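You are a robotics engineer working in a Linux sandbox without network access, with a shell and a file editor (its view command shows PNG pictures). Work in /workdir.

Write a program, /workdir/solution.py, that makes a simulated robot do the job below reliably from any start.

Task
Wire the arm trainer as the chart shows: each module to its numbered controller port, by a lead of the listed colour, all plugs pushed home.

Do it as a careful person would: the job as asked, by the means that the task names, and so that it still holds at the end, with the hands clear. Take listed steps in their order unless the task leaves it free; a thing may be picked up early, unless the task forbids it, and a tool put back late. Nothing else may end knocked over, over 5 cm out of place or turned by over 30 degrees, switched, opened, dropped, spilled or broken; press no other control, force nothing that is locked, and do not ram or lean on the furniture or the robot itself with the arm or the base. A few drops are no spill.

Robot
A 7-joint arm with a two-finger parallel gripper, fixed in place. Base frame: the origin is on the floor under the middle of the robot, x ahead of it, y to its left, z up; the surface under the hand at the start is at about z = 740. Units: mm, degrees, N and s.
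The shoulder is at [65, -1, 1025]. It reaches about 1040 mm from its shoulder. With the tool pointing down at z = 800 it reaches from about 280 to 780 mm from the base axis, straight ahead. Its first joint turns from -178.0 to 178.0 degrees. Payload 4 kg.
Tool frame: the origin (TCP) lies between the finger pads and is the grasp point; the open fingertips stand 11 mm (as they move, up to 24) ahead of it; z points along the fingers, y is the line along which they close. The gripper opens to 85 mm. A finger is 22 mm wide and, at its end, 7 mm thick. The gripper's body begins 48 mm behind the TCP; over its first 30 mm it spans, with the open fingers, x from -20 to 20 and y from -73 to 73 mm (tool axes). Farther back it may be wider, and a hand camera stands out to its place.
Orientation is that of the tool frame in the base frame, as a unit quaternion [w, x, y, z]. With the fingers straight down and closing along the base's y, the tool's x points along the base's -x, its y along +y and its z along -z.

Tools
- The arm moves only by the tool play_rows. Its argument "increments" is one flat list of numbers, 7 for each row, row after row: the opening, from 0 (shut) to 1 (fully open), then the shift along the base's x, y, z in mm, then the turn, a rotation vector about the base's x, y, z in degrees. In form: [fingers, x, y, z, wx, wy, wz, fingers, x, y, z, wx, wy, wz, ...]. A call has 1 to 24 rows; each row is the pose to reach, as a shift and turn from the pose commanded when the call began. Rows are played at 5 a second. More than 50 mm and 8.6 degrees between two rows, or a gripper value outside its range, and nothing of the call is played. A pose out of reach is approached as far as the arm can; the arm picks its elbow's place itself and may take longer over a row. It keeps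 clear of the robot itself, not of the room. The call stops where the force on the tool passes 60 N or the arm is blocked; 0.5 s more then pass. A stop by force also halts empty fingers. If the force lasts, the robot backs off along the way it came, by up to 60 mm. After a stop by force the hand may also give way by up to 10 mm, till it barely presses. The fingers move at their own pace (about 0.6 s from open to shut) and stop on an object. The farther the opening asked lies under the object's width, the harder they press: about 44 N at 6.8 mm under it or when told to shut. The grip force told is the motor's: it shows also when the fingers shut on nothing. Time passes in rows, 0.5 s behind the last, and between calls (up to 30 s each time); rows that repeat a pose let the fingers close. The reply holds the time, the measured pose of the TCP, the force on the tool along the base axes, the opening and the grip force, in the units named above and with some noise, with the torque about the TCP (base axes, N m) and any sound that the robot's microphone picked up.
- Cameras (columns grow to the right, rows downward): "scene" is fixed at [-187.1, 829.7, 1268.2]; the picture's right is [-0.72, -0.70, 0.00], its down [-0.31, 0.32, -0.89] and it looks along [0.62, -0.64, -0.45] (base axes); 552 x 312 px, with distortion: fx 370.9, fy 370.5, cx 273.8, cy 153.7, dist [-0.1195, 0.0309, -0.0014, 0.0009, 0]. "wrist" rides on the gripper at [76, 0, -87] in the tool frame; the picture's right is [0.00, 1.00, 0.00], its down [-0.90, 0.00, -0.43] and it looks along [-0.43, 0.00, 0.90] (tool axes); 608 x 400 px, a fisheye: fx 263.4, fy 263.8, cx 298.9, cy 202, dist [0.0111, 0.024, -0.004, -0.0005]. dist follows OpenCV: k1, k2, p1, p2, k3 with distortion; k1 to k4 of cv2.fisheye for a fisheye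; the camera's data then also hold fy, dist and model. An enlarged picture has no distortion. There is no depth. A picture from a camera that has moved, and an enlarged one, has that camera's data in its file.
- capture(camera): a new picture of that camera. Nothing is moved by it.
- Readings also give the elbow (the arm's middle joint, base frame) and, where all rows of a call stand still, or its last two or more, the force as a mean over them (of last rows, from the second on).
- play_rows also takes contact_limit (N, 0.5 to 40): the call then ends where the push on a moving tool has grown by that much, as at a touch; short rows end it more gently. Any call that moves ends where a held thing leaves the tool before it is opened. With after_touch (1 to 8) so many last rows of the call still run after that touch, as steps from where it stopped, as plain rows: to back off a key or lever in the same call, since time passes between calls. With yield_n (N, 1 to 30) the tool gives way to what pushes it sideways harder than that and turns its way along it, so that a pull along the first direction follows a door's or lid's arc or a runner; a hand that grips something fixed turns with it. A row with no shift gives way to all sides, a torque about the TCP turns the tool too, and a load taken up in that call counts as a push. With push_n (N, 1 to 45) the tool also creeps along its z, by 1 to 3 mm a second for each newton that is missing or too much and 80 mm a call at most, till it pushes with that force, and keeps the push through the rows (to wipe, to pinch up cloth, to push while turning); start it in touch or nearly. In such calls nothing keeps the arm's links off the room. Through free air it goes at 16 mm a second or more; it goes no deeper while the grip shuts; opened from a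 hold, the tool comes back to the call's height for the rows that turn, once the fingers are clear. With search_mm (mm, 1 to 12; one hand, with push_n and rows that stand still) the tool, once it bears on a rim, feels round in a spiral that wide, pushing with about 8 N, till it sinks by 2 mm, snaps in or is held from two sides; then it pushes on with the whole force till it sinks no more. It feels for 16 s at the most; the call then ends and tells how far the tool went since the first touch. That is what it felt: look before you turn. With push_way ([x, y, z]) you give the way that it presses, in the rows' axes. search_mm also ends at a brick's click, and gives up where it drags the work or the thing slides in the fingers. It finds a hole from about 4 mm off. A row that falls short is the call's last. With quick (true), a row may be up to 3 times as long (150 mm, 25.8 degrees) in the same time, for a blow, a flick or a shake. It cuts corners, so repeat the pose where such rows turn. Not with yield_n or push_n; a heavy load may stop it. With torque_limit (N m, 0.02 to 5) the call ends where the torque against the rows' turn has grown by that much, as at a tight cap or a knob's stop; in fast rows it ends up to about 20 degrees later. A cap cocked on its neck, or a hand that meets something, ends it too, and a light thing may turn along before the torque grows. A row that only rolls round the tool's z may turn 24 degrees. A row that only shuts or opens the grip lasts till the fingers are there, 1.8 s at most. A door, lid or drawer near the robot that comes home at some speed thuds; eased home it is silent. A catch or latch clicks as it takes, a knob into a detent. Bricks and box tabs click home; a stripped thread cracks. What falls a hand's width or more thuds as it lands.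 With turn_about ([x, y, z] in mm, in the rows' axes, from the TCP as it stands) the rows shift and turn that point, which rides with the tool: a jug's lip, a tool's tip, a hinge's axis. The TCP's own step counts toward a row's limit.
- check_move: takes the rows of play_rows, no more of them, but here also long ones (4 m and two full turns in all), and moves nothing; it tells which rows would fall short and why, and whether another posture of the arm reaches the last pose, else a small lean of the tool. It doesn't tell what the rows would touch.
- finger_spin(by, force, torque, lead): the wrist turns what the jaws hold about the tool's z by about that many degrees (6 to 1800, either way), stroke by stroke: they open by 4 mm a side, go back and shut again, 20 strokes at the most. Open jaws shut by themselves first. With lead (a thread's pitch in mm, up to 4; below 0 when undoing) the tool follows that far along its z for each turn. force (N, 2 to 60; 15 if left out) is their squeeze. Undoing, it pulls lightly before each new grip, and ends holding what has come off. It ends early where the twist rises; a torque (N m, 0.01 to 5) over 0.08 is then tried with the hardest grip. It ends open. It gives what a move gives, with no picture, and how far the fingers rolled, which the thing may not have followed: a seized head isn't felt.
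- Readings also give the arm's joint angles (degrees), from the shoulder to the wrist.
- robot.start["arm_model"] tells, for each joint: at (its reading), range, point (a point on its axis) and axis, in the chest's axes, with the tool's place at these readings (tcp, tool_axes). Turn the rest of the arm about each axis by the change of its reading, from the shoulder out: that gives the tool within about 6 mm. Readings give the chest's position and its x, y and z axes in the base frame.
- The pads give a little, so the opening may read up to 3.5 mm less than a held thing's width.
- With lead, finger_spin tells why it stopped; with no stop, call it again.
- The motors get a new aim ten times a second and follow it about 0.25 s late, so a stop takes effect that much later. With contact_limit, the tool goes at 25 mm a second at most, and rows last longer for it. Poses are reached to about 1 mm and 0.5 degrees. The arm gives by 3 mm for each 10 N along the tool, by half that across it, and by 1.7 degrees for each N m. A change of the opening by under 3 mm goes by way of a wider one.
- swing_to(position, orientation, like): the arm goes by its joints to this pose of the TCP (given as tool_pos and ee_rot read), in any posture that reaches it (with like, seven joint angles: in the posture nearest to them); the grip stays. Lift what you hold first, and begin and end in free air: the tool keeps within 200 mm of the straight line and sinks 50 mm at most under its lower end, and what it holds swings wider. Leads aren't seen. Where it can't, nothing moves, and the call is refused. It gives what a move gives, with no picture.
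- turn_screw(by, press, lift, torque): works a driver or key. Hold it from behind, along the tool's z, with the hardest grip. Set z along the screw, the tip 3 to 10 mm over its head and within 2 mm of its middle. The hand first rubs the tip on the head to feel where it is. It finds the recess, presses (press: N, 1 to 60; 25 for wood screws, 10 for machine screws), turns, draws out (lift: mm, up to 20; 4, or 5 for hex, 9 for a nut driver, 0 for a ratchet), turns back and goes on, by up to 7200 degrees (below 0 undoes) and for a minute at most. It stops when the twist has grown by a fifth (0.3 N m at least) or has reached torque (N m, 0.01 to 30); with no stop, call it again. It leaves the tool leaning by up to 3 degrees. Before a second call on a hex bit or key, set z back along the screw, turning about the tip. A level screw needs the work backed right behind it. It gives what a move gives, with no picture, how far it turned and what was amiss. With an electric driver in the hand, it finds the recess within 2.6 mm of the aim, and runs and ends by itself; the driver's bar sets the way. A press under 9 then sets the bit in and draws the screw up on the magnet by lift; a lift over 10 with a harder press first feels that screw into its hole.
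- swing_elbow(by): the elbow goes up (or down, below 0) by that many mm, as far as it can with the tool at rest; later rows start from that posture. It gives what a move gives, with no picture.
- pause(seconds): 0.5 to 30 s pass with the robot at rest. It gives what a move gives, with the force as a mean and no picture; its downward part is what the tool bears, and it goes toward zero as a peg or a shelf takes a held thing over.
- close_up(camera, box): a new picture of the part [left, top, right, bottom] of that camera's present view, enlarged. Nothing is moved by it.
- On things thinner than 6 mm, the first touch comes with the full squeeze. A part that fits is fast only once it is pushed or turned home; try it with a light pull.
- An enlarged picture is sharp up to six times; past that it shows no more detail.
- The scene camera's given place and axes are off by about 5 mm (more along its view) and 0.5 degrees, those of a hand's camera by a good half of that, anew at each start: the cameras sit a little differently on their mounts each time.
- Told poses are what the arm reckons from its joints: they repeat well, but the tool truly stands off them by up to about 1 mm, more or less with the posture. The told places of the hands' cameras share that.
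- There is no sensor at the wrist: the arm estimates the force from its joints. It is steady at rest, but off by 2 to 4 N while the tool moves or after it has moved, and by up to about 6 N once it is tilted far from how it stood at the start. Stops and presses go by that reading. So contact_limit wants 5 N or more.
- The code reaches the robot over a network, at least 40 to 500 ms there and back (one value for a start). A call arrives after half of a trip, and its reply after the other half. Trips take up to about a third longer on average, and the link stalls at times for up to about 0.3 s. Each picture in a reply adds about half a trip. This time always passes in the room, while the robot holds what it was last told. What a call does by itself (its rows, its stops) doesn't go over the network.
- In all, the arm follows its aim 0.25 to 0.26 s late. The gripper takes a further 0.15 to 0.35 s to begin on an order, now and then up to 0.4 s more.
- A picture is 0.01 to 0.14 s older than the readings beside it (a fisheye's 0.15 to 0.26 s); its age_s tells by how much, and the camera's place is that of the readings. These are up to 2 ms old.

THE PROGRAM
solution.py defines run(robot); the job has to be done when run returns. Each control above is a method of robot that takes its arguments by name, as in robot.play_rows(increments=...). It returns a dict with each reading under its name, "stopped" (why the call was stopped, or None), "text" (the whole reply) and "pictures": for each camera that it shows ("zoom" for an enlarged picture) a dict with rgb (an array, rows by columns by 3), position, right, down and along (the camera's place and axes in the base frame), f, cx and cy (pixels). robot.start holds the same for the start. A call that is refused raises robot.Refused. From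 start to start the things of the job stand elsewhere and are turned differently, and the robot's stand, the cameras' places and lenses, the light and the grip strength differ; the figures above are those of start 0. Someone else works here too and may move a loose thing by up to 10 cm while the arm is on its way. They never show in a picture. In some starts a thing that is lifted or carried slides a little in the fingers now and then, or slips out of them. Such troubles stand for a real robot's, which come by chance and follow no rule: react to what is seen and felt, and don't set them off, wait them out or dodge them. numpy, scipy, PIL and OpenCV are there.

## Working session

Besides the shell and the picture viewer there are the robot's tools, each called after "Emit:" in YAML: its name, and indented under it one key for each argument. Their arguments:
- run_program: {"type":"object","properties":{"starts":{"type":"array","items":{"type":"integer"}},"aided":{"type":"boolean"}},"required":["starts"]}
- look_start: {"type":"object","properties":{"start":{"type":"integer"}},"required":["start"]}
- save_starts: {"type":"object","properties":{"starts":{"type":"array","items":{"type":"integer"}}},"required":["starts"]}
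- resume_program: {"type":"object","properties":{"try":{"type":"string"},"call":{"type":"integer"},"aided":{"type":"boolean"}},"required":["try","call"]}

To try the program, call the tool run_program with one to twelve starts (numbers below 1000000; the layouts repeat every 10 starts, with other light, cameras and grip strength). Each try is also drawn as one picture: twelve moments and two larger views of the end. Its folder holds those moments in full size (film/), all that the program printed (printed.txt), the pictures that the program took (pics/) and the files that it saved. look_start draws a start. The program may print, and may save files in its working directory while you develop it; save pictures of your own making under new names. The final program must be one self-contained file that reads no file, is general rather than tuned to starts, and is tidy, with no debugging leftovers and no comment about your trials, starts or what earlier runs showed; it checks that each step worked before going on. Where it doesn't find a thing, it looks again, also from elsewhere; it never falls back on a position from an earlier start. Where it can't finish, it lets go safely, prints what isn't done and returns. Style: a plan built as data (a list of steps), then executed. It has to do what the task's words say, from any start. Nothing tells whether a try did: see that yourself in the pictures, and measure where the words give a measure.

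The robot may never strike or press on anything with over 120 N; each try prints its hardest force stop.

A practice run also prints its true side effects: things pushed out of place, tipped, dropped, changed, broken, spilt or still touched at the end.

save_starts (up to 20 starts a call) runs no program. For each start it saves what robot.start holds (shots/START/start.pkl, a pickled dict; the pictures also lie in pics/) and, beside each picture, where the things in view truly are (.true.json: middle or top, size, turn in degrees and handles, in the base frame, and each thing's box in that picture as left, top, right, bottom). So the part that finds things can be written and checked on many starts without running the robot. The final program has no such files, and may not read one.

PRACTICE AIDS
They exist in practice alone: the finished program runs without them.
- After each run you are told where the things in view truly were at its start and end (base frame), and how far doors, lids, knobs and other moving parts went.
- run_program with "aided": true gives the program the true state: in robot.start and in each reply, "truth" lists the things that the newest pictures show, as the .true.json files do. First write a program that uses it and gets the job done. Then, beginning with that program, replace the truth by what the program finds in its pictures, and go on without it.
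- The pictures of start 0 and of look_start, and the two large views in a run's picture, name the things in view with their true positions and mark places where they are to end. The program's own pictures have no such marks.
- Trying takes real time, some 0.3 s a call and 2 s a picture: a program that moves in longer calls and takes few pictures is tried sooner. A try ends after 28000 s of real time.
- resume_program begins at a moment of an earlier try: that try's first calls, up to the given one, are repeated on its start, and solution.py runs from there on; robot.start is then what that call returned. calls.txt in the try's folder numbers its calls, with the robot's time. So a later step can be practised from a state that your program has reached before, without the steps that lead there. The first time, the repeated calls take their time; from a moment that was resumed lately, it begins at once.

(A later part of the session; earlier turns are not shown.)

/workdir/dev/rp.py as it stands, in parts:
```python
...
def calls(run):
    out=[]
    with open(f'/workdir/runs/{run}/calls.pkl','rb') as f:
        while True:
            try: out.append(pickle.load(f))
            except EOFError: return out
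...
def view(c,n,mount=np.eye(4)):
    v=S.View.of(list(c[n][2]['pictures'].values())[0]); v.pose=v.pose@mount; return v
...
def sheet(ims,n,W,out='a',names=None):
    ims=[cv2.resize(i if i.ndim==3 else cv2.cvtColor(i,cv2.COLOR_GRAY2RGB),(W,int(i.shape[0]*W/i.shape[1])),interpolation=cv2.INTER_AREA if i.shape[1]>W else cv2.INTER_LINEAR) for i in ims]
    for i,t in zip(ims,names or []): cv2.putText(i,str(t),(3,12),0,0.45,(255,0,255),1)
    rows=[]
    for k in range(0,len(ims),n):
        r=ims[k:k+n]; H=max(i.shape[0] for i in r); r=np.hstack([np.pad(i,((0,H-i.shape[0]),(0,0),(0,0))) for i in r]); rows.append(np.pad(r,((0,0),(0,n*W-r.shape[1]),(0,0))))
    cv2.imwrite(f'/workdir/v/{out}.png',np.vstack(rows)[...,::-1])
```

```bash
cd /workdir; cat src/d_work.py
```

```text
# ---------------------------------------------------------------------------- the work

Grasps = namedtuple("Grasps", "tool opening cost upright")


def possible_grasps():
    """The tool's poses in the frame of a lying plug.

    Only those from behind at a low slant let the plug be stood upright; the others serve to move it.
    """
    skews = (0, -12, 12, -24, 24, -34, 34)
    side, lean, skew = np.vstack([grid((0,), (60, 55, 50, 45), skews[:5]),
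                                  grid((0,), (-25, -12, 0, 12, 25, 35), skews),
                                  grid((180,), (-25, -12, 0, 12, 25, 35, 45, 55), skews)]).T
    upright = (side == 0) & (lean >= 45)
    axes = attitude(side + skew, lean)
    back = np.where(upright, 5.0, 0.0)          # the pads bear on the rear half of the body
    ahead = np.where(upright, 13.2 - PAD * np.cos(np.radians(lean)), 10 * np.sin(np.radians(lean)))
    tips = (heading(side + skew) * ahead[:, None] - np.outer(back, [1, 0, 0])
            + np.outer(PAD * abs(np.sin(np.radians(lean))) + 1 - BODY[2], UP))
    cost = np.where(upright, (lean - 56) ** 2 / 20, 45 + abs(lean) / 10) + skew ** 2 / 70
    return Grasps(frame(axes, tips - FINGERTIP * axes[..., 2]), AJAR + 0.35 * abs(skew), cost, upright)


GRASPS = possible_grasps()


def peek_pose(tool):
    """Where the hand stands, a little back from a grasp, to have a close look at the plug."""
    tilt, spin = tilt_and_spin(tool)
    axes = turn(tilt * 40 / np.maximum(norm(tilt, axis=-1, keepdims=True), 40)) @ attitude(spin, 0)
    return frame(axes, apply(tool, FINGERTIP * UP) - (FINGERTIP + 70) * axes[..., 2] + 10 * UP)


def standing(hole, side):
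    """A plug with its tip at the hole and the face that lay on top toward the bearing `side`."""
    return frame(euler("ZY", side, 90), hole + TIP[0] * UP)


class Wirer:
    """Carries out the steps of a plan."""

    def __init__(self, arm, bench):
        self.arm, self.bench = arm, bench
        self.colour = self.grip = self.rest = None      # of the held plug; grip is its pose in the tool
        self.last_seen = None                           # where the lead's loose end is expected

    # ------------------------------------------------------------------------ room to move

    def map_obstacles(self, without=()):
        relief = self.bench.solid.copy()
        for plug in self.bench.loose:
            if not any(plug is other for other in without):
                relief.add(plug.pose, (-BODY[0], BODY[0], -BODY[1], BODY[1]), 0)    # it may be brushed
        self.fine, self.coarse = relief.copy(), relief.copy(margin=10)

    def clearance(self, tool, opening):
        """How high the fingers' ends, and the rest of the hand, stay over what is under them."""
        pads, rest = (apply(tool, points) for points in hand_points(opening))
        return (pads[..., 2] - self.fine.at(pads)).min(-1), (rest[..., 2] - self.coarse.at(rest)).min(-1)

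    def crowding(self, tool, opening=AJAR):
        pads, rest = self.clearance(tool, opening)
        return shortfall(pads, -1.5, 0.5) + shortfall(rest, 2, 16)

    def travel(self, goal, rise):
        """Goes up, over and down to a pose, high enough to clear everything."""
        for height in range(rise, rise + 200, 20):
            over = shifted(goal, height * UP)
            up = shifted(self.arm.pose, max(0, over[2, 3] - self.arm.pose[2, 3]) * UP)
            pads, rest = self.clearance(self.arm.path(up, over), AJAR)
            if pads.min() > 35 and rest.min() > 22:
                break
        self.arm.move(up, over, goal)

    def grasp_costs(self, pose):
        tools = pose @ GRASPS.tool
        crowding = [self.crowding(tool, opening) for tool, opening in zip(tools, GRASPS.opening)]
        peeks = peek_pose(tools)
        return (GRASPS.cost + self.arm.strain(tools) + np.array(crowding)
                + 0.3 * (self.arm.strain(peeks) + self.crowding(peeks)))

    def free_room(self, lead):
        """For each cell of the map, how far the ground round it is level and bare but for this lead."""
        bench = self.bench
        clutter = np.zeros(bench.top.rgb.shape[:2], np.uint8)
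        for colour, mask in bench.masks.items():
            own = [plug.strand for plug in lead if plug.colour == colour]
            clutter |= morph(mask, cv2.MORPH_OPEN, 1) & ~np.isin(bench.strands[colour], own)
        heights = self.fine.heights
        cells = self.fine.corner + Relief.STEP * np.dstack(np.indices(heights.shape)[::-1])
        points = np.dstack([cells, heights])
        bare = ((bench.top.sample(points, morph(clutter, cv2.MORPH_DILATE, 2)) == 0)
                & (morph(heights, cv2.MORPH_GRADIENT, 1) == 0)
                & (heights == bench.ground.heights) & (heights > TABLE_Z))
        self.room = Relief.STEP * cv2.distanceTransform(bare.astype(np.uint8), cv2.DIST_L2, 5)
        self.level_points = points[::6, ::6][self.room[::6, ::6] > 8]

    def find_spot(self, near, leash, by_hand=False, to_grasp=True, avoid=None):
        """The best place and heading for a plug whose cable must reach `near`, and its cost.

        by_hand: the held plug is put there, else the hanging one; to_grasp: it is to be picked up there.
        """
        points = self.level_points[level_distance(self.level_points, near) < leash + 60]
        spots = frame(euler("Z", np.arange(0, 360, 15)), points[:, None] + BODY[2] * UP).reshape(-1, 4, 4)
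        room = self.fine.at(apply(spots, np.outer((-24, -8, 8, 20), [1, 0, 0])), self.room).min(-1)
        bend = apply(spots, 2.5 * BOOT)
        route = 32 + level_distance(bend, near)
        slant = abs(wrap(bearing(bend - near) - bearing(spots[:, :3, 0])))
        cost = (shortfall(room, 6, 24 if by_hand else 38) * 3 + shortfall(-route, -leash, 45 - leash)
                + (not by_hand) * slant ** 2 / 1500)
        if avoid is not None:
            cost += shortfall(level_distance(place(spots), avoid), 50, 100)
        keep = np.argsort(cost)[:4000]
        spots, cost = spots[keep], cost[keep]
        if by_hand:
            tools = spots @ inv(self.grip)
            cost += self.arm.strain(tools) + self.crowding(tools)
        if to_grasp:
            straight = np.flatnonzero(GRASPS.upright & (GRASPS.opening == AJAR))[1::2]
            tools = spots[:, None] @ GRASPS.tool[straight]
            cost += (self.arm.strain(tools) + self.crowding(tools) + GRASPS.cost[straight]).min(1)
        if not len(spots):
            raise Trouble("there is no room to lay a plug")
        return cost.min(), spots[cost.argmin()]

    # ------------------------------------------------------------------------ handling a plug

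    def sight(self, view, colour, pose):
        """The outline of the plug that shows at about this pose."""
        mask = colour_masks(view.rgb, self.bench.gains)[colour]
        scale, expected = view.scale(place(pose)), view.project(place(pose))
        bodies = [body for body in plug_bodies(mask, scale) if norm(body.mean(0) - expected) < 22 * scale]
        if not bodies:
            raise Trouble(f"the {colour} plug isn't where it was")
        return Sight(view, outline_of(min(bodies, key=lambda body: norm(body.mean(0) - expected))))

    def look_closely(self, plug):
        """A lying plug's pose, from the view of it all and a close one."""
        view = self.arm.photo(place(plug.pose) + grid((-30, 30), (-30, 30), (0,)))
        sights = [plug.sight, self.sight(view, plug.colour, plug.pose)]
        flat, flat_errors = fit_plug(plug.pose, sights, (5, 5, 0, 0, 0, 15))
        free, free_errors = fit_plug(flat, sights, (5, 5, 6, 20, 20, 15))
        dbg("close", "flat", apply(inv(plug.pose), place(flat)), turn_between(plug.pose, flat)[2], abs(flat_errors).mean(), "free", apply(inv(flat), place(free)), turn_between(frame(), inv(flat) @ free), abs(free_errors).mean())  #D
        if abs(flat_errors).mean() < abs(free_errors).mean() + 0.35:
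            return flat
        if abs(free_errors).mean() > 1.5:
            raise Trouble(f"the {plug.colour} plug isn't made out")
        return frame(euler("ZY", bearing(free[:3, 0]), -np.degrees(np.arcsin(free[2, 0]))), place(free))

    def pick(self, plug):
        """Grips a plug and lifts it a little; tells whether it can be stood upright in this grip."""
        arm = self.arm
        self.map_obstacles(without=[plug])
        choice = self.grasp_costs(plug.pose).argmin()
        arm.asked = GRASPS.opening[choice]
        self.travel(peek_pose(plug.pose @ GRASPS.tool[choice]), 40)
        pose = self.look_closely(plug)
        costs = self.grasp_costs(pose)
        costs[choice] -= 3
        if costs.min() >= UNFIT + 45:
            raise Trouble(f"the fingers can't get at the {plug.colour} plug")
        changed, choice = costs.argmin() != choice, costs.argmin()
        tool = pose @ GRASPS.tool[choice]
        dbg("pick", plug.colour, apply(inv(self.bench.deck), place(pose)), "head", wrap(bearing(pose[:3, 0]) - bearing(self.bench.deck[:3, 0])), "grasp", choice, costs[choice], arm.strain(tool), self.clearance(tool, GRASPS.opening[choice]))  #D
        arm.asked = GRASPS.opening[choice]
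        if changed:
            self.travel(shifted(tool, 16 * UP), 40)
        else:
            arm.move(shifted(tool, 35 * UP), shifted(tool, 16 * UP))
        arm.feel(place(tool) - place(arm.pose), step=4)
        if arm.pose[2, 3] - tool[2, 3] > 5:
            raise Trouble("the fingers landed on something")
        arm.fingers(0)
        if abs(arm.reply["opening"] - 2 * BODY[1]) > 1.5:
            raise Trouble("the fingers didn't close on the plug alone")
        grip = inv(arm.pose) @ pose
        pin, middle = grip[:3, 0] * [1, 0, 1], place(grip) * [1, 0, 1]      # the pads have squared it
        pin, side = pin / norm(pin), np.sign(grip[1, 1]) * np.array([0, 1.0, 0])
        self.colour, self.grip = plug.colour, frame(np.column_stack([pin, side, np.cross(pin, side)]), middle)
        if GRASPS.upright[choice]:
            sight = self.sight(self.photo_of_held(), self.colour, arm.pose @ self.grip)
            held, self.rest = fit_plug(arm.pose @ self.grip, [sight], (3, 1, 0, 0, 0, 0))
            dbg("held", apply(inv(arm.pose @ self.grip), place(held)), abs(self.rest).mean(), "tip", apply(inv(arm.pose) @ held, TIP))  #D
            self.grip = inv(arm.pose) @ held
        arm.move(shifted(arm.pose, 60 * UP))
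        return GRASPS.upright[choice]

    def photo_of_held(self):
        """A picture of the held plug and of what lies just ahead of its pin."""
        return self.arm.photo(apply(self.arm.pose @ self.grip, grid((-22, 62), (-26, 26), (-12, 12))))

    def check_grip(self, view):
        """Follows the held plug if it has slid in the fingers."""
        pose = self.arm.pose @ self.grip
        sight = self.sight(view, self.colour, pose)
        sight = Sight(view, sight.outline + self.rest * view.scale(place(pose)))
        change = abs(misfit(pose, sight))
        held, errors = fit_plug(pose, [sight], (6, 0.3, 4, 0, 12, 0))
        dbg("grip change", change.mean(), change.max(), "fit", apply(inv(pose), place(held)), turn_between(frame(), inv(pose) @ held)[1], abs(errors).mean())  #D
        if change.mean() > abs(errors).mean() + 0.3:
            dbg("SLID")  #D
            self.grip = inv(self.arm.pose) @ held

    def hanging(self, tip, side, lean):
        """The tool's pose at which the lead's free plug hangs with its tip at this point."""
        axes = attitude(side, lean)
        out = -axes @ self.grip[:3, 0]
        rise = np.arcsin(out[..., 2:])
        drop = CABLE + TIP[0] - BOOT[0] - BEND * (rise + np.pi / 2 - np.cos(rise))
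        offset = axes @ apply(self.grip, BOOT) + BEND * (1 + np.sin(rise)) * heading(bearing(out)) - drop * UP
        return frame(axes, tip - offset)

    def hang_over(self, tips):
        """Poses with one attitude that hang the free plug at each of these points in turn."""
        side, lean = grid(np.arange(0, 360, 10), (0, 15, 30, 45, 60)).T
        poses = np.array([self.hanging(tip, side, lean) for tip in tips])
        cost = self.arm.strain(poses).max(0) + norm(turn_between(self.arm.pose, poses[0]), axis=-1) / 15
        return poses[:, cost.argmin()]

    def lay(self, mate, spot):
        """Lifts the lead till its other plug hangs free, and lays that one down at the spot."""
        ahead, high = spot[:3, 0], self.bench.deck[2, 3] + 75
        tip = apply(spot, TIP) - BODY[2] * UP
        above = tip + 20 * (ahead + UP)
        dbg("lay at", apply(inv(self.bench.deck), place(spot)), "head", wrap(bearing(spot[:3, 0]) - bearing(self.bench.deck[:3, 0])))  #D
        self.arm.move(*self.hang_over([[*place(mate)[:2], high]]), gentle=True)
        for pose in self.hang_over([[*above[:2], high], above, tip - 70 * (ahead + UP)]):
            self.arm.move(pose, gentle=True)
            dbg_truth(self)  #D
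        self.last_seen = place(spot)

    def put_down(self, spot):
        """Puts the held plug down at the spot."""
        tool = spot @ inv(self.grip)
        dbg("put at", apply(inv(self.bench.deck), place(spot)), "head", wrap(bearing(spot[:3, 0]) - bearing(self.bench.deck[:3, 0])))  #D
        self.travel(shifted(tool, 14 * UP), 50)
        self.arm.feel(-13 * UP, step=4)
        self.arm.fingers(AJAR)
        self.arm.move(shifted(self.arm.pose, 110 * UP))
        self.last_seen = place(spot)

    def best_side(self, socket, other_end):
        """The bearing from which the hand best brings the plug to a socket; the cable leaves on the far side."""
        hole, sides = self.bench.socket(socket), np.arange(0, 360, 10)
        seated = standing(hole - PIN * UP, sides) @ inv(self.grip)
        cost = (np.maximum(self.arm.strain(seated), self.arm.strain(shifted(seated, 80 * UP)))
                + self.crowding(seated) + wrap(sides - bearing(hole - other_end)) ** 2 / 900)
        dbg("side", sides[cost.argmin()], "want", bearing(hole - other_end), cost.min())  #D
        return sides[cost.argmin()] if cost.min() < UNFIT + 36 else None

    def depth(self, hole):
        return hole[2] - apply(self.arm.pose @ self.grip, TIP)[2]

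    def insert(self, socket, side):
        """Pushes the held plug home into a socket and lets it go."""
        arm, bench = self.arm, self.bench
        hole = bench.socket(socket)

        def over(point, height):
            return standing(point + height * UP, side) @ inv(self.grip)

        self.travel(over(hole, 12), 50)
        for offset in (0, 3, -3, 6, -6):
            view = self.photo_of_held()
            self.check_grip(view)
            rings = find_rings(view, frame(origin=hole - RING_DEPTH * UP), (-18, 18, -18, 18), 0.6)
            dbg("ring", socket, bench.layout[socket].round(), [(euler("Z", side).T @ (r - hole)).round(2).tolist() for r in rings])  #D
            aim = (rings[0] + RING_DEPTH * UP if rings else hole) + offset * heading(side)
            arm.move(over(aim, 3))
            arm.feel(-18 * UP, step=1.5)
            dbg("depth", self.depth(hole), "off", euler("Z", side).T @ (apply(arm.pose @ self.grip, TIP) - aim))  #D
            if self.depth(hole) > 4 and self.push_home(hole):
                dbg("home", euler("Z", side).T @ (apply(arm.pose @ self.grip, TIP) - aim))  #D
                bench.seated[socket] = self.colour
                arm.fingers(AJAR)
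                back = shifted(arm.pose, -45 * arm.pose[:3, 2])
                arm.move(back, shifted(back, 70 * UP))
                return
            arm.feel((self.depth(hole) + 3) * UP, step=4, limit=25)
            arm.move(over(hole, 12))
        raise Trouble("the plug doesn't go in")

    def push_home(self, hole):
        """Pushes the entered plug on till it snaps in; the arm is left bearing nothing."""
        start, snapped = self.depth(hole), False
        sent = 0.0
        for target in (PIN + 7, PIN + 12):
            if not snapped:
                snapped = "snap" in self.arm.nudge((start + sent - target) * UP, 4)["text"]
                sent = target - start
        dbg("push", snapped, self.depth(hole), self.arm.reply["force"])  #D
        self.arm.nudge((start + sent - self.depth(hole)) * UP, 2)
        return snapped

    # ------------------------------------------------------------------------ one lead

    def loose_ends(self, step, anchor):
        """The plugs of this step's lead that still lie about."""
        bench = self.bench
        plugs = [plug for plug in bench.loose if plug.colour == step.colour]
        if not plugs:
            raise Trouble(f"no {step.colour} plug is to be seen")

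        def doubt(plug):
            paired = sum(other.strand == plug.strand for other in plugs) == 2
            distance = level_distance(place(plug.pose), self.last_seen)
            return distance + 150 * (paired != (anchor is None))

        first = min(plugs, key=doubt)
        if anchor is not None:
            if level_distance(place(first.pose), bench.socket(anchor)) > CABLE + 20:
                raise Trouble(f"the {step.colour} lead's loose plug isn't to be seen")
            return [first]
        others = [plug for plug in plugs if plug is not first
                  and level_distance(place(plug.pose), place(first.pose)) < CABLE + 40]
        others.sort(key=lambda plug: (plug.strand != first.strand, norm(place(plug.pose) - place(first.pose))))
        return [first] + others[:1]

    def advance(self, step):
        """Does the next thing for a lead: seats one of its plugs, or lays it where that can be done."""
        bench = self.bench
        empty = [socket for socket in step.sockets if socket not in bench.seated]
        anchor = next((socket for socket in step.sockets if socket in bench.seated), None)
        lead = self.loose_ends(step, anchor)
        costs = []
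        for plug in lead:
            self.map_obstacles(without=[plug])
            costs.append(self.grasp_costs(plug.pose).min())
        lead = [lead[k] for k in np.argsort(costs)]
        self.last_seen = place(lead[0].pose)
        upright = self.pick(lead[0])
        self.map_obstacles(without=lead)
        self.free_room(lead)
        if anchor is not None:
            side = self.best_side(empty[0], bench.socket(anchor)) if upright else None
            if side is None:
                self.put_down(self.find_spot(bench.socket(anchor), 240, by_hand=True)[1])
            else:
                self.insert(empty[0], side)
            return
        if upright:
            options = [(*self.find_spot(bench.socket(socket), 225), socket) for socket in empty]
            dbg("spots", [(round(o[0], 1), bench.layout[o[2]].round().tolist()) for o in options])  #D
            _, spot, socket = min(options, key=lambda option: option[0])
            side = self.best_side(socket, place(spot))
            if side is not None:
                self.lay(lead[-1].pose, spot)
                self.insert(socket, side)
                return
        options = []
        for by_hand in (True, False):                   # either plug may be the one that is picked up next
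            cost, good = self.find_spot(place(bench.deck), 450, by_hand)
            more, spare = self.find_spot(place(good), 235, not by_hand, to_grasp=False, avoid=place(good))
            options.append((cost + 0.5 * more, *((spare, good) if by_hand else (good, spare))))
        dbg("options", [round(o[0], 1) for o in options])  #D
        _, for_hanging, for_held = min(options, key=lambda option: option[0])
        self.lay(lead[-1].pose, for_hanging)
        self.put_down(for_held)

    def let_go(self):
        """Frees the hand after trouble: what it holds is put down nearby."""
        arm = self.arm
        if self.grip is not None and arm.holds():
            arm.move(shifted(arm.pose, 20 * UP))
            self.put_down(self.find_spot(place(arm.pose), 200, by_hand=True)[1])
        else:
            arm.fingers(AJAR)
            arm.move(shifted(arm.pose, max(0, self.bench.deck[2, 3] + 130 - arm.pose[2, 3]) * UP))

    def connect(self, step):
        """Works at a step till both of its plugs are seen to sit."""
        self.last_seen = step.lead
        setbacks = 0
        for _ in range(10):
            if all(socket in self.bench.seated for socket in step.sockets):
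                return
            try:
                self.grip = None
                self.advance(step)
                self.bench.look()
            except Trouble as trouble:
                dbg("TROUBLE", trouble)  #D
                setbacks += 1
                self.let_go()
                self.bench.look((0, 0, -130, 130)[setbacks % 4])


# ---------------------------------------------------------------------------- the plan

Step = namedtuple("Step", "title colour sockets lead")


def make_plan(bench, wiring):
    """One step for each row of the chart, with a lead for it, in an order that keeps sockets clear."""
    leads = {}
    for plug in bench.loose:
        leads.setdefault((plug.colour, plug.strand), []).append(place(plug.pose))
    leads = [(colour, np.mean(places, 0)) for (colour, _), places in leads.items()]
    steps = [Step(f"row {row + 1} of the chart ({colour} lead)", colour, (module, port), bench.socket(module))
             for row, (colour, port, module) in enumerate(wiring)]
    effort = np.array([[norm(middle - step.lead) ** 2 + 1e7 * (colour != step.colour) for colour, middle in leads]
                       for step in steps])
    for row, lead in zip(*linear_sum_assignment(effort)):
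        steps[row] = steps[row]._replace(lead=leads[lead][1])

    # A lead hinders a later one by lying over its sockets, or by taking up the controller's top,
    # where the spare plug of a connection far from the mat has to be laid.
    ends = bench.layout[[step.sockets for step in steps]]
    runs = np.linspace(ends[:, 0], ends[:, 1], 30, axis=1)
    gaps = norm(runs[:, None, :, None] - ends[None, :, None], axis=-1).min((2, 3))
    inner = np.clip((PLATE[1] - abs(ends[..., 0]).max(1) - 100) / 100, 0, 1)
    hindrance = np.exp(-(gaps / 25) ** 2) + inner

    @lru_cache(None)
    def order(left):
        return min(((hindrance[k, list(left - {k})].sum() + order(left - {k})[0], (k,) + order(left - {k})[1])
                    for k in left), default=(0, ()))

    return [steps[k] for k in order(frozenset(range(len(steps))))[1]]


def run(robot):
    arm = Arm(robot)
    try:
        bench = Bench(arm)
        plan = make_plan(bench, bench.read_wiring())
    except Trouble as trouble:
        print(f"Not done: nothing is wired, since {trouble}.")
        return
    wirer = Wirer(arm, bench)
    for step in plan:
        dbg("STEP", step.title, bench.layout[list(step.sockets)].round(), apply(inv(bench.deck), step.lead).round())  #D
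        wirer.connect(step)
    for step in plan:
        if not all(socket in bench.seated for socket in step.sockets):
            print(f"Not done: {step.title}.")
```

```bash
cd /workdir/runs; ls; ls 010_start10 | head -30; grep -v '   \.\.' 010_start10/log.txt | cut -c1-230 | sed -n '18,140p'
```

```text
002_start1
003_start0
004_start0
005_start0
005_start1
005_start2
005_start3
005_start4
005_start5
005_start6
005_start7
005_start8
005_start9
006_start0
007_start0
008_start10
008_start13
008_start15
008_start17
009_start10
009_start17
010_start10
010_start17
calls.pkl
calls.txt
film
film.png
log.txt
pics
printed.txt
solution.py
state0021.pkl
state0045.pkl
state0095.pkl
state0121.pkl
state0135.pkl
state0166.pkl
top0021.jpg
top0045.jpg
top0095.jpg
top0121.jpg
top0135.jpg
top0166.jpg
[51] held [-0.69, -0.21, -0.0] 0.54 tip [10.88, 0.21, 45.63]
[52] spots [(np.float64(4.7), [-25.0, -107.0, 0.0]), (np.float64(9.6), [0.0, -21.0, 0.0])]
[52] side 130 want -160.54 13.83
[52] lay at [25.18, 3.03, 6.0] head 16.03
[61] grip change 0.72 1.53 fit [0.15, -0.81, -0.74] -5.49 0.35
[61] SLID
[61] ring 12 [-25.0, -107.0, 0.0] [[-0.03, 0.03, -0.7]]
[63] depth 1.54 off [0.26, -1.02, -1.54]
[66] grip change 0.63 1.38 fit [0.52, -0.13, 0.7] 1.10 0.34
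[66] ring 12 [-25.0, -107.0, 0.0] [[0.65, 0.33, -0.7]]
[68] depth 1.41 off [0.14, 0.4, -1.41]
[71] grip change 0.59 1.56 fit [0.34, -0.45, 0.59] 0.59 0.37
[71] ring 12 [-25.0, -107.0, 0.0] [[0.45, 0.02, -0.7]]
[73] depth 1.41 off [0.66, -0.53, -1.41]
[76] grip change 0.48 1.23 fit [0.26, -0.19, 0.59] 0.64 0.34
[76] ring 12 [-25.0, -107.0, 0.0] [[0.18, 0.38, -0.7]]
[78] depth 1.47 off [1.04, -0.16, -1.47]
[81] grip change 0.65 1.47 fit [0.39, -0.24, 1.51] 0.96 0.37
[81] ring 12 [-25.0, -107.0, 0.0] [[0.53, 0.27, -0.7]]
[83] depth 1.67 off [0.54, 0.68, -1.67]
[85] TROUBLE the plug doesn't go in
[86] put at [50.79, -4.99, 6.0] head -13.97
[95] deck [0.16, 0.06, 0.0] 0.01 marks 571
[97] close flat [0.27, -0.28, 0.0] 0.42 0.45 free [0.04, 0.08, 0.27] [0.87, -13.43, 0.44] 0.19
[97] pick green [-275.37, -53.09, -24.0] head -0.16 grasp 5 -2.65 0.30 (np.float64(0.9999755859374773), np.float64(16.45594935410827))
[101] held [1.7, -0.14, 0.0] 0.66 tip [12.26, 0.14, 48.16]
[102] spots [(np.float64(8.3), [-25.0, -107.0, 0.0]), (np.float64(9.7), [0.0, -21.0, 0.0])]
[102] side 300 want -131.44 12.16
[102] lay at [-34.3, 10.66, 6.0] head -178.99
[111] grip change 0.46 1.05 fit [0.27, 0.49, 0.43] -1.49 0.10
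[111] SLID
[111] ring 12 [-25.0, -107.0, 0.0] [[-0.41, -0.27, -0.7]]
[113] depth 9.95 off [0.65, -0.0, -9.95]
[114] push True 15.68 [-2.7, -3.2, 11.0]
[115] home [0.72, -0.13, -15.69]
[121] deck [0.12, 0.17, 0.0] -0.01 marks 587
[123] close flat [-0.05, 0.07, 0.0] -0.06 0.51 free [0.05, 0.05, -0.92] [0.36, 18.58, 0.74] 0.17
[123] pick green [-94.06, -31.91, 6.0] head 88.79 grasp 34 42.00 0.00 (np.float64(0.9999755859374773), np.float64(36.79997558593743))
[127] put at [50.58, 12.06, 6.0] head 1.03
[135] deck [0.48, 0.14, 0.0] 0.00 marks 542
[137] close flat [-0.1, -0.31, 0.0] 1.47 0.48 free [0.23, 0.0, -0.16] [-1.3, -12.56, 0.12] 0.20
[137] pick green [45.15, 12.36, 6.0] head 27.88 grasp 11 5.51 0.00 (np.float64(0.9999755859374773), np.float64(13.688522463390882))
[141] held [0.61, -0.08, 0.0] 0.43 tip [14.49, 0.08, 45.75]
[142] side 100 want 27.81 5.79
[144] grip change 10.78 27.49 fit [-3.11, -1.25, 39.88] -3.33 4.34
[144] SLID
[144] ring 4 [0.0, -21.0, 0.0] [[-0.19, 0.29, -0.7]]
[146] depth 0.62 off [0.25, -0.25, -0.62]
[149] grip change 5.29 9.32 fit [8.76, 0.35, -34.15] -8.94 2.76
[149] SLID
[149] ring 4 [0.0, -21.0, 0.0] [[0.19, 0.28, -0.7]]
[151] depth 10.49 off [0.17, 0.09, -10.49]
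[153] push False 15.21 [-3.9, 6.3, 22.4]
[157] TROUBLE the green plug isn't where it was
[158] put at [-19.15, 95.71, 6.0] head 106.02
[166] deck [-0.31, 0.17, 0.0] -0.00 marks 528
[168] close flat [-1.55, 4.53, 0.0] 1.68 0.91 free [-3.16, 0.46, 14.99] [1.28, -0.12, -2.11] 0.07
[168] pick green [-21.77, 66.62, -1.01] head 97.62 grasp 10 5.41 0.00 (np.float64(0.2632213736214908), np.float64(12.602757727863946))
[172] held [0.54, -0.62, 0.0] 0.22 tip [13.69, 0.62, 45.16]
[173] side 100 want 27.80 5.79
[175] grip change 12.05 16.71 fit [2.64, 0.0, -0.55] -9.53 11.81
[175] ring 4 [0.0, -21.0, 0.0] [[-0.76, -0.26, -0.7]]
[177] depth 1.67 off [0.23, -0.49, -1.67]
[180] grip change 9.86 26.69 fit [-0.97, -1.1, 35.85] 1.12 4.76
[180] SLID
[180] ring 4 [0.0, -21.0, 0.0] [[-1.0, -0.31, -0.7]]
[182] depth -0.18 off [0.99, -0.14, 0.18]
[185] grip change 4.84 10.18 fit [-2.73, 0.65, -14.42] 42.52 0.62
[185] SLID
[185] ring 4 [0.0, -21.0, 0.0] [[-0.78, -0.25, -0.7]]
[187] depth -5.64 off [-1.72, 0.08, 5.64]
[190] grip change 0.44 1.40 fit [9.7, -0.02, -6.2] -9.16 0.17
[190] ring 4 [0.0, -21.0, 0.0] []
[191] SWING [521.5, 245.49, 816.89] from [523.2, 244.3, 821.5] [18.4, 43.1, -12.2, 88.4, 6.6, 48.6, 68.7]
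[192] TROUBLE the arm didn't get where it should
[193] SWING [522.8, 244.4, 841.5] from [521.9, 245.7, 836.8] [24.5, 40.6, -2.4, 88.8, -2.3, 49.5, 75.5]
[194] put at [0.11, 11.14, 6.0] head 16.03
[195] CRASH Traceback (most recent call last):
  File "solution.py", line 1212, in connect
    self.advance(step)
    ~~~~~~~~~~~~^^^^^^
  File "solution.py", line 1172, in advance
    self.insert(empty[0], side)
    ~~~~~~~~~~~^^^^^^^^^^^^^^^^
  File "solution.py", line 1102, in insert
    arm.move(over(aim, 3))
    ~~~~~~~~^^^^^^^^^^^^^^
  File "solution.py", line 386, in move
    self.swing(goals[-1])
    ~~~~~~~~~~^^^^^^^^^^^
  File "solution.py", line 398, in swing
    raise Trouble("the arm didn't get where it should")
<run_path>.Trouble: the arm didn't get where it should

During handling of the above exception, another exception occurred:

Traceback (most recent call last):
  File "solution.py", line 1314, in run
    try: _run(_Rec(robot))
         ~~~~^^^^^^^^^^^^^
  File "solution.py", line 1266, in run
    wirer.connect(step)
    ~~~~~~~~~~~~~^^^^^^
  File "solution.py", line 1217, in connect
    self.let_go()
    ~~~~~~~~~~~^^
  File "solution.py", line 1198, in let_go
    self.put_down(self.find_spot(place(arm.pose), 200, by_hand=True)[1])
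    ~~~~~~~~~~~~~^^^^^^^^^^^^^^^^^^^^^^^^^^^^^^^^^^^^^^^^^^^^^^^^^^^^^^^
  File "solution.py", line 1069, in put_down
    self.travel(shifted(tool, 14 * UP), 50)
    ~~~~~~~~~~~^^^^^^^^^^^^^^^^^^^^^^^^^^^^
  File "solution.py", line 906, in travel
    self.arm.move(up, over, goal)
    ~~~~~~~~~~~~~^^^^^^^^^^^^^^^^
  File "solution.py", line 384, in move
    raise Trouble(f"a move was stopped: {reply['stopped']}")
<run_path>.Trouble: a move was stopped: stopped in row 24: the force on the tool passed its limit at 98 N (the readings are from after the stop); the commanded pose is now the measured one

[195] END cpu 16.81 real 642.66
```

```bash
cd /workdir; cat > dev/held1.py <<'E'
from rp import *
c=calls('010_start10')
ns=[47,51,61,66,71,81,97,101,111,137,141,144,149,172,175,180]
ims=[]
for n in ns:
    print(n,c[n][0],list(c[n][2]['pictures'].values())[0]['rgb'].shape)
    ims.append(view(c,n).rgb)
sheet(ims,4,380,'a',ns)
E
cd dev && python held1.py
```

```text
47 close_up (608, 608, 3)
51 close_up (608, 608, 3)
61 close_up (608, 608, 3)
66 close_up (608, 608, 3)
71 close_up (608, 608, 3)
81 close_up (608, 608, 3)
97 close_up (608, 608, 3)
101 close_up (608, 608, 3)
111 close_up (608, 608, 3)
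137 close_up (608, 608, 3)
141 close_up (608, 608, 3)
144 close_up (608, 608, 3)
149 close_up (608, 608, 3)
172 close_up (608, 608, 3)
175 close_up (608, 608, 3)
180 close_up (608, 608, 3)
```

View /workdir/v/a.png

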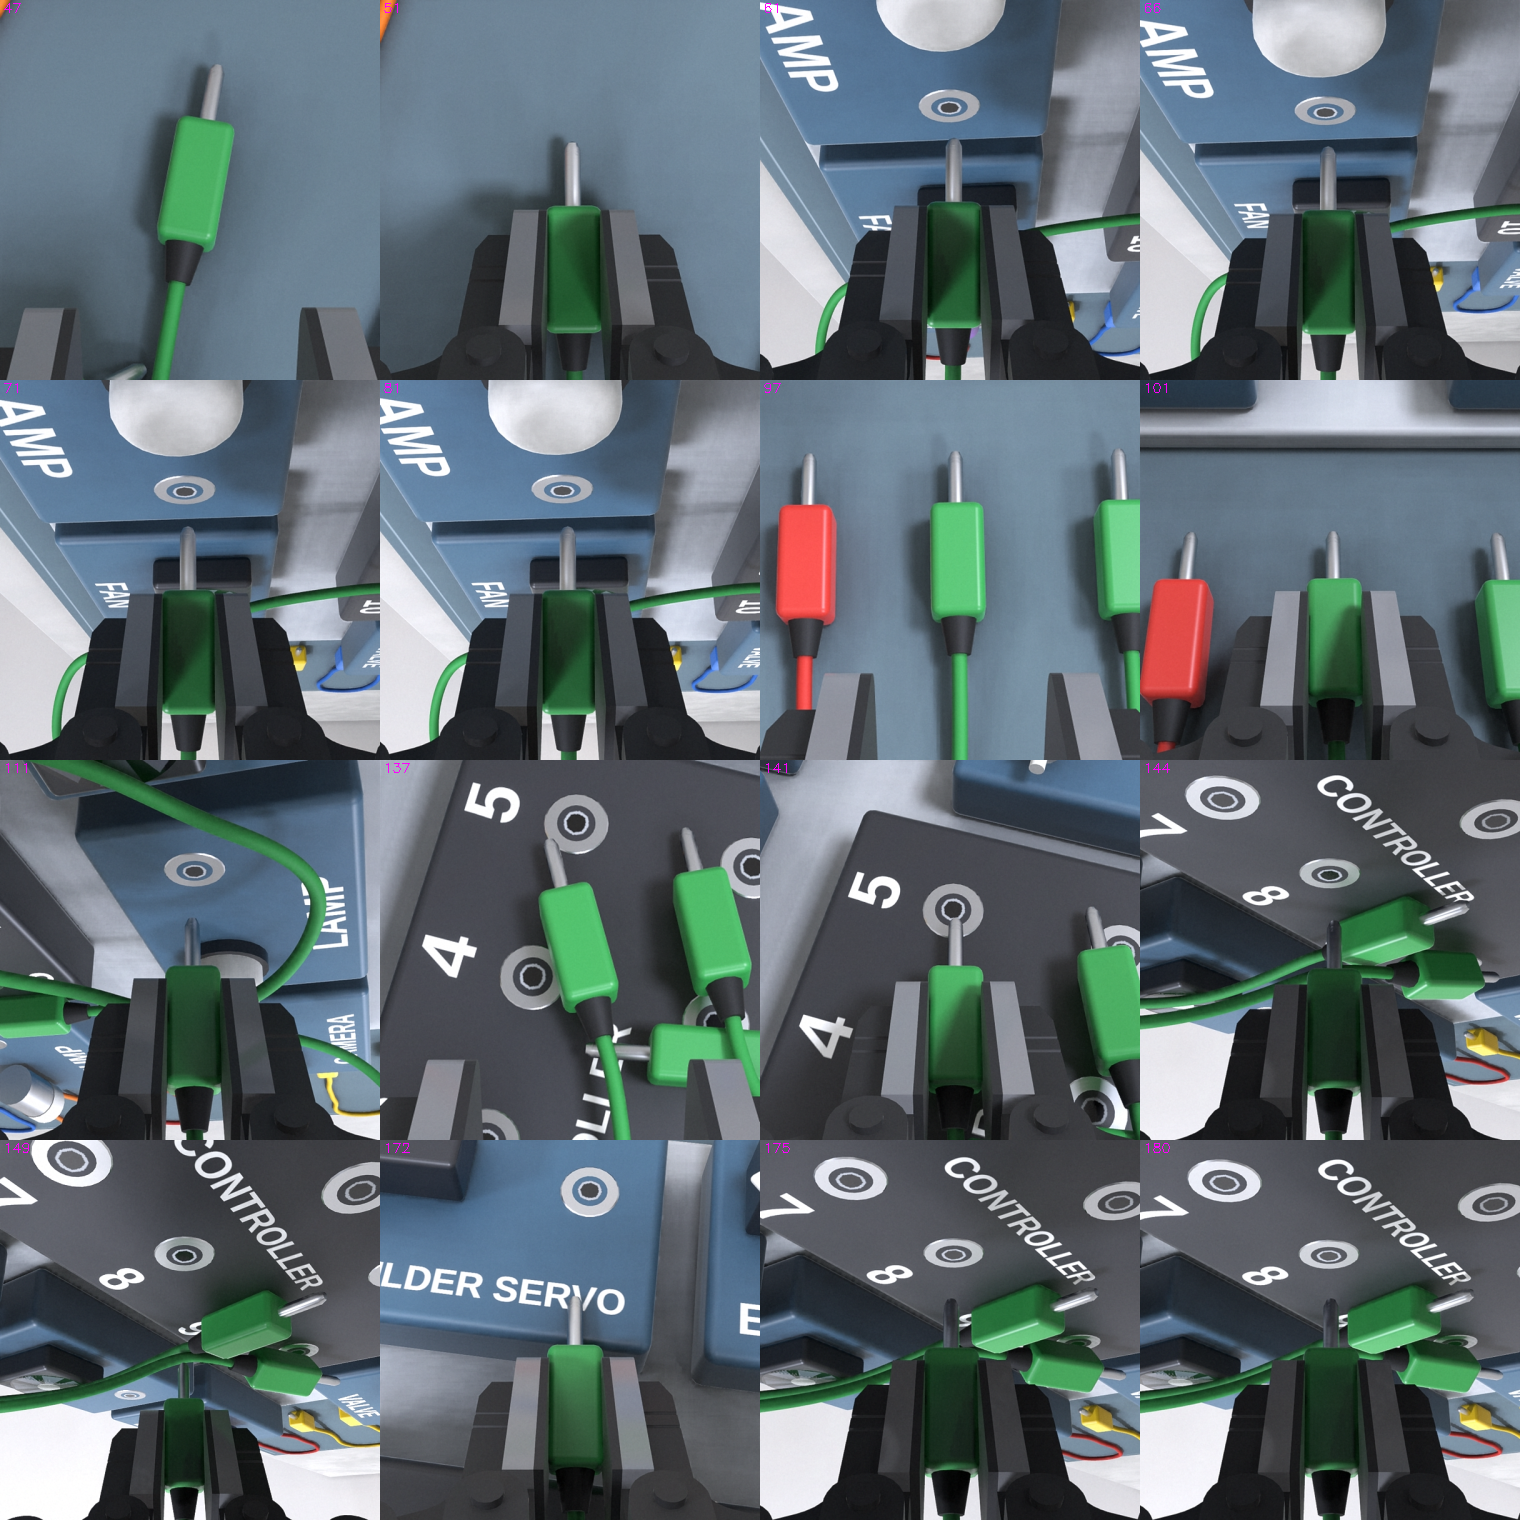

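```bash
cd /workdir; sed -n '/^\[4[5-9]\]/p;/^\[5[01]\]/p' runs/010_start10/log.txt | grep -v blob | cut -c1-260; sed -n '/^\[6[1-5]\]/p;/^\[11[1-5]\]/p' runs/010_start10/log.txt | cut -c1-240; grep -v '   \.\.' runs/010_start17/log.txt | grep -E 'TROUBLE|STEP|push|depth|pick|SLID' | cut -c1-110 | head -70
```

```text
[45] deck [0.22, 0.25, 0.0] -0.01 marks 584
[46]   .. play_rows 13 t 100.10 real 156 p [765.0, 95.4, 841.5] F [0.9, 0.6, -2.7] o 28.80 q [40, 56, 41, 84, -14, 18, -35]
[47] close flat [0.13, -0.63, 0.0] 1.15 0.56 free [0.86, 0.05, -0.32] [-2.1, 24.17, 0.87] 0.20
[47] pick green [336.07, 67.24, -24.32] head 11.73 grasp 5 0.05 0.00 (np.float64(2.928872098287229), np.float64(26.499818028070308))
[48]   .. play_rows 5 t 103.00 real 160 p [811.8, 74.0, 794.9] F [-0.1, 0.4, -3.3] o 25.00 q [28, 65, 32, 59, -8, 40, -47]
[49]   .. play_rows 4 t 104.70 real 161 p [811.7, 73.8, 778.2] F [-0.5, 1.1, -3.4] o 25.00 q [28, 66, 32, 59, -8, 39, -48]
[50]   .. play_rows 2 t 106.30 real 163 p [811.7, 73.9, 778.5] F [0.0, 1.3, -3.3] o 12.20 q [28, 66, 32, 59, -8, 39, -47]
[51] held [-0.69, -0.21, -0.0] 0.54 tip [10.88, 0.21, 45.63]
[61] grip change 0.72 1.53 fit [0.15, -0.81, -0.74] -5.49 0.35
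[61] SLID
[61] ring 12 [-25.0, -107.0, 0.0] [[-0.03, 0.03, -0.7]]
[62]   .. play_rows 2 t 129.40 real 213 p [430.7, 223.2, 825.5] F [-1.0, -0.3, -3.1] o 12.20 q [63, 43, 8, 106, 43, 52, 40]
[63]   .. play_rows 12 t 131.80 real 219 p [430.3, 223.3, 820.3] F [-1.2, 1.6, -2.4] o 12.20 q [63, 44, 8, 107, 44, 52, 39] stopped in row 8: the force on the tool changed by as much as was asked; the commanded pos
[63] depth 1.54 off [0.26, -1.02, -1.54]
[64]   .. play_rows 2 t 133.10 real 221 p [430.1, 222.6, 824.6] F [-0.4, 1.5, -5.7] o 12.20 q [63, 43, 8, 107, 44, 52, 40]
[65]   .. play_rows 2 t 134.40 real 223 p [429.8, 223.0, 834.0] F [-0.1, 0.6, -4.5] o 12.20 q [63, 42, 8, 106, 43, 53, 41]
[111] grip change 0.46 1.05 fit [0.27, 0.49, 0.43] -1.49 0.10
[111] SLID
[111] ring 12 [-25.0, -107.0, 0.0] [[-0.41, -0.27, -0.7]]
[112]   .. play_rows 2 t 216.70 real 358 p [451.2, 193.0, 828.5] F [-0.6, -0.9, 0.3] o 12.20 q [5, 44, 1, 98, -38, 62, -38]
[113]   .. play_rows 12 t 219.90 real 363 p [451.5, 192.2, 816.2] F [-0.3, -0.5, 0.2] o 12.20 q [4, 46, 1, 98, -39, 61, -37] stopped in row 12: the force on the tool changed by as much as was asked; the commanded po
[113] depth 9.95 off [0.65, -0.0, -9.95]
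[114]   .. play_rows 5 t 221.80 real 366 p [451.5, 192.0, 810.4] F [-2.7, -3.2, 11.0] o 12.20 q [4, 46, 1, 98, -39, 61, -36] heard: snap
[114] push True 15.68 [-2.7, -3.2, 11.0]
[115]   .. play_rows 3 t 223.20 real 369 p [451.4, 192.2, 810.5] F [-1.3, -2.4, 0.4] o 12.20 q [5, 46, 1, 98, -39, 60, -36]
[115] home [0.72, -0.13, -15.69]
[23] STEP row 8 of the chart (green lead) [[-25.0, -107.0, -0.0], [0.0, -21.0, -0.0]] [275.0, 72.0, -24.0]
[25] pick green [274.83, 52.67, -24.0] head -179.93 grasp 92 46.56 0.00 (np.float64(1.0000244140626364), np.fl
[46] pick green [400.5, 75.45, -24.0] head 12.05 grasp 5 -2.95 0.00 (np.float64(1.0000244140626364), np.float6
[60] SLID
[62] depth 9.57 off [-0.06, 0.05, -9.57]
[63] push True 14.79 [-5.2, -1.7, 11.6]
[72] pick green [-10.22, -8.69, 6.0] head -50.53 grasp 12 1.10 0.00 (np.float64(1.0000244140626364), np.float6
[80] SLID
[82] depth 5.42 off [1.13, -0.7, -5.42]
[84] push False 10.54 [-2.8, 4.7, 23.9]
[88] SLID
[90] depth 13.69 off [-0.63, 0.0, -13.69]
[92] push False 14.24 [-4.9, 0.0, 19.8]
[98] depth 11.98 off [0.1, -0.68, -11.98]
[100] push False 13.88 [-4.2, 2.1, 19.9]
[104] SLID
[106] depth 9.03 off [1.42, -1.04, -9.03]
[108] push False 14.74 [1.9, -12.0, 24.0]
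[112] TROUBLE the green plug isn't where it was
[124] pick green [-65.09, 15.11, 6.0] head -76.28 grasp 76 42.00 0.00 (np.float64(1.0000244140626364), np.floa
[138] pick green [-38.08, -6.3, 14.3] head -126.37 grasp 76 42.40 0.00 (np.float64(3.125583714139566), np.floa
[152] pick green [-53.63, 20.22, 6.0] head -84.92 grasp 76 42.00 0.00 (np.float64(1.0000244140626364), np.floa
[166] pick green [-33.73, 2.94, 6.0] head -55.98 grasp 9 8.28 0.00 (np.float64(1.0000244140626364), np.float64
[174] SLID
[176] depth 3.78 off [0.52, -0.46, -3.78]
[179] SLID
[181] depth 9.18 off [-0.31, -0.15, -9.18]
[183] push False 13.14 [-6.6, -3.6, 21.4]
[189] depth 4.49 off [0.47, -0.33, -4.49]
[191] push False 5.90 [-6.7, 0.0, 31.3]
[195] SLID
[197] depth 2.74 off [0.24, -0.59, -2.74]
[202] depth 2.78 off [-0.26, -0.17, -2.78]
[204] TROUBLE the plug doesn't go in
[216] pick green [15.29, -15.03, 3.5] head -17.55 grasp 20 47.50 0.00 (np.float64(0.5661648707275617), np.floa
[230] pick green [22.96, -11.07, 6.0] head -21.51 grasp 5 -2.95 0.00 (np.float64(1.0000244140626364), np.float
[238] SLID
[240] depth 3.09 off [-0.76, -0.07, -3.09]
[243] SLID
[245] depth 2.27 off [0.35, 0.01, -2.27]
[250] depth 2.21 off [-0.2, -0.1, -2.21]
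[255] depth 2.30 off [-0.54, -0.83, -2.3]
[260] depth 2.38 off [-0.02, -0.0, -2.38]
[262] TROUBLE the plug doesn't go in
[274] pick green [46.63, -8.85, 6.0] head 16.77 grasp 10 -1.15 0.00 (np.float64(1.0000244140626364), np.float6
[281] SLID
[283] depth 0.96 off [0.01, -0.3, -0.96]
[288] depth 7.42 off [0.82, 0.45, -7.42]
[290] push False 10.59 [-5.2, 0.1, 21.7]
[294] SLID
[296] depth 1.84 off [0.83, -0.31, -1.84]
[299] SLID
[301] depth 5.63 off [-1.23, 0.43, -5.63]
[303] push False 10.07 [-8.2, -4.0, 25.2]
[309] depth 0.99 off [0.33, -0.76, -0.99]
[311] TROUBLE the plug doesn't go in
[320] STEP row 1 of the chart (orange lead) [[-25.0, 123.0, -0.0], [-76.0, 21.0, -0.0]] [274.0, 143.0, -24.0]
[322] pick orange [274.05, 124.41, -24.0] head 179.33 grasp 101 60.28 0.00 (np.float64(1.0000244140626364), np
[343] pick orange [393.67, 98.18, -24.0] head -3.98 grasp 9 5.28 0.00 (np.float64(1.0000244140626364), np.floa
[357] SLID
[359] depth 6.63 off [-1.12, -0.04, -6.63]
[361] push True 15.15 [-3.6, -1.7, 17.2]
[370] TROUBLE the orange plug isn't where it was
[378] TROUBLE the orange plug isn't made out
[386] TROUBLE the orange plug isn't made out
[394] TROUBLE the fingers can't get at the orange plug
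[402] TROUBLE the orange plug isn't where it was
[410] TROUBLE the orange plug isn't made out
[418] TROUBLE the orange plug isn't made out
[426] TROUBLE the fingers can't get at the orange plug
```

```bash
cd /workdir; cat > dev/held1.py <<'E'
from rp import *
c=calls('010_start17')
ns=[n for n in range(70,311) if c[n][0]=='close_up']
print(ns)
ns=[72,76,80,88,96,104,112,166,170,174,187,230,234,238,274,281]
ims=[]
for n in ns:
    while c[n][0]!='close_up': n-=1
    ims.append(view(c,n).rgb)
sheet(ims,4,380,'a',ns)
E
cd dev && python held1.py; sed -n '/^\[7[2-9]\]/p;/^\[8[0-9]\]/p' ../runs/010_start17/log.txt | cut -c1-200
```

```text
[70, 72, 76, 80, 88, 96, 104, 112, 120, 121, 122, 124, 134, 135, 136, 138, 148, 149, 150, 152, 162, 163, 164, 166, 170, 174, 179, 187, 195, 200, 212, 213, 214, 216, 226, 227, 228, 230, 234, 238, 243, 248, 253, 258, 270, 271, 272, 274, 278, 281, 286, 294, 299, 307]
[72] close flat [1.28, -1.2, 0.0] 1.45 1.44 free [-0.44, -0.18, 3.57] [-0.93, -12.74, -1.38] 1.28
[72] pick green [-10.22, -8.69, 6.0] head -50.53 grasp 12 1.10 0.00 (np.float64(1.0000244140626364), np.float64(19.68857129151604))
[73]   .. play_rows 4 t 139.40 real 237 p [599.0, 208.6, 820.9] F [0.1, 0.7, 0.3] o 28.80 q [60, 80, 64, 48, -16, 90, -105]
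[74]   .. play_rows 5 t 141.30 real 239 p [600.1, 209.9, 804.6] F [-0.4, -0.4, 0.2] o 28.80 q [59, 82, 63, 47, -16, 89, -106]
[75]   .. play_rows 2 t 143.10 real 244 p [599.9, 210.0, 804.4] F [0.1, -0.5, 0.0] o 12.00 q [59, 82, 63, 47, -16, 89, -106]
[76] held [2.78, -1.17, -0.0] 1.18 tip [16.38, 1.17, 47.98]
[77]   .. play_rows 3 t 145.20 real 252 p [599.8, 209.8, 865.0] F [-0.6, -0.4, -1.1] o 12.00 q [59, 77, 64, 47, -14, 93, -103]
[77] side 90 want 29.39 5.38
[78]   .. play_rows 24 t 151.00 real 265 p [597.5, 195.0, 864.4] F [-1.4, -0.3, 0.4] o 12.00 q [44, 64, 24, 49, 13, 91, 58]
[79]   .. play_rows 2 t 152.40 real 268 p [598.2, 194.2, 838.6] F [0.2, -0.7, 0.5] o 12.00 q [44, 66, 23, 50, 13, 88, 57]
[80] grip change 0.88 1.55 fit [-0.03, 0.91, 2.09] -4.05 0.17
[80] SLID
[80] ring 4 [0.0, -21.0, -0.0] [[-0.44, -0.84, -0.7]]
[81]   .. play_rows 2 t 154.30 real 273 p [600.2, 194.1, 829.7] F [-0.3, -0.3, 1.1] o 12.00 q [45, 69, 24, 47, 14, 91, 56]
[82]   .. play_rows 12 t 157.20 real 278 p [600.2, 194.6, 820.8] F [0.1, -0.3, 1.8] o 12.00 q [45, 70, 24, 47, 14, 90, 56] stopped in row 10: the force on the tool changed by as much as was asked; the
[82] depth 5.42 off [1.13, -0.7, -5.42]
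[83]   .. play_rows 5 t 159.10 real 282 p [600.6, 195.4, 819.5] F [-3.9, 1.0, 23.1] o 12.00 q [45, 71, 24, 46, 14, 91, 55]
[84]   .. play_rows 5 t 161.00 real 286 p [600.5, 199.6, 815.4] F [-2.8, 4.7, 23.9] o 12.00 q [46, 71, 24, 45, 14, 91, 55]
[84] push False 10.54 [-2.8, 4.7, 23.9]
[85]   .. play_rows 3 t 162.60 real 290 p [599.3, 194.9, 816.1] F [0.9, 1.8, 2.4] o 12.00 q [45, 70, 24, 47, 14, 90, 55]
[86]   .. play_rows 4 t 164.30 real 293 p [599.6, 194.0, 828.8] F [-0.3, -0.4, -1.7] o 12.00 q [45, 69, 24, 47, 14, 90, 56]
[87]   .. play_rows 2 t 165.70 real 296 p [599.4, 194.3, 838.0] F [-0.7, -0.1, 0.0] o 12.00 q [45, 68, 24, 47, 15, 92, 56]
[88] grip change 1.18 2.73 fit [1.06, 0.31, -11.91] -5.53 0.26
[88] SLID
[88] ring 4 [0.0, -21.0, -0.0] [[-0.32, -0.79, -0.7]]
[89]   .. play_rows 2 t 167.70 real 302 p [599.9, 210.6, 827.4] F [-1.7, -0.5, 1.2] o 12.00 q [46, 75, 25, 36, 16, 100, 56]
```

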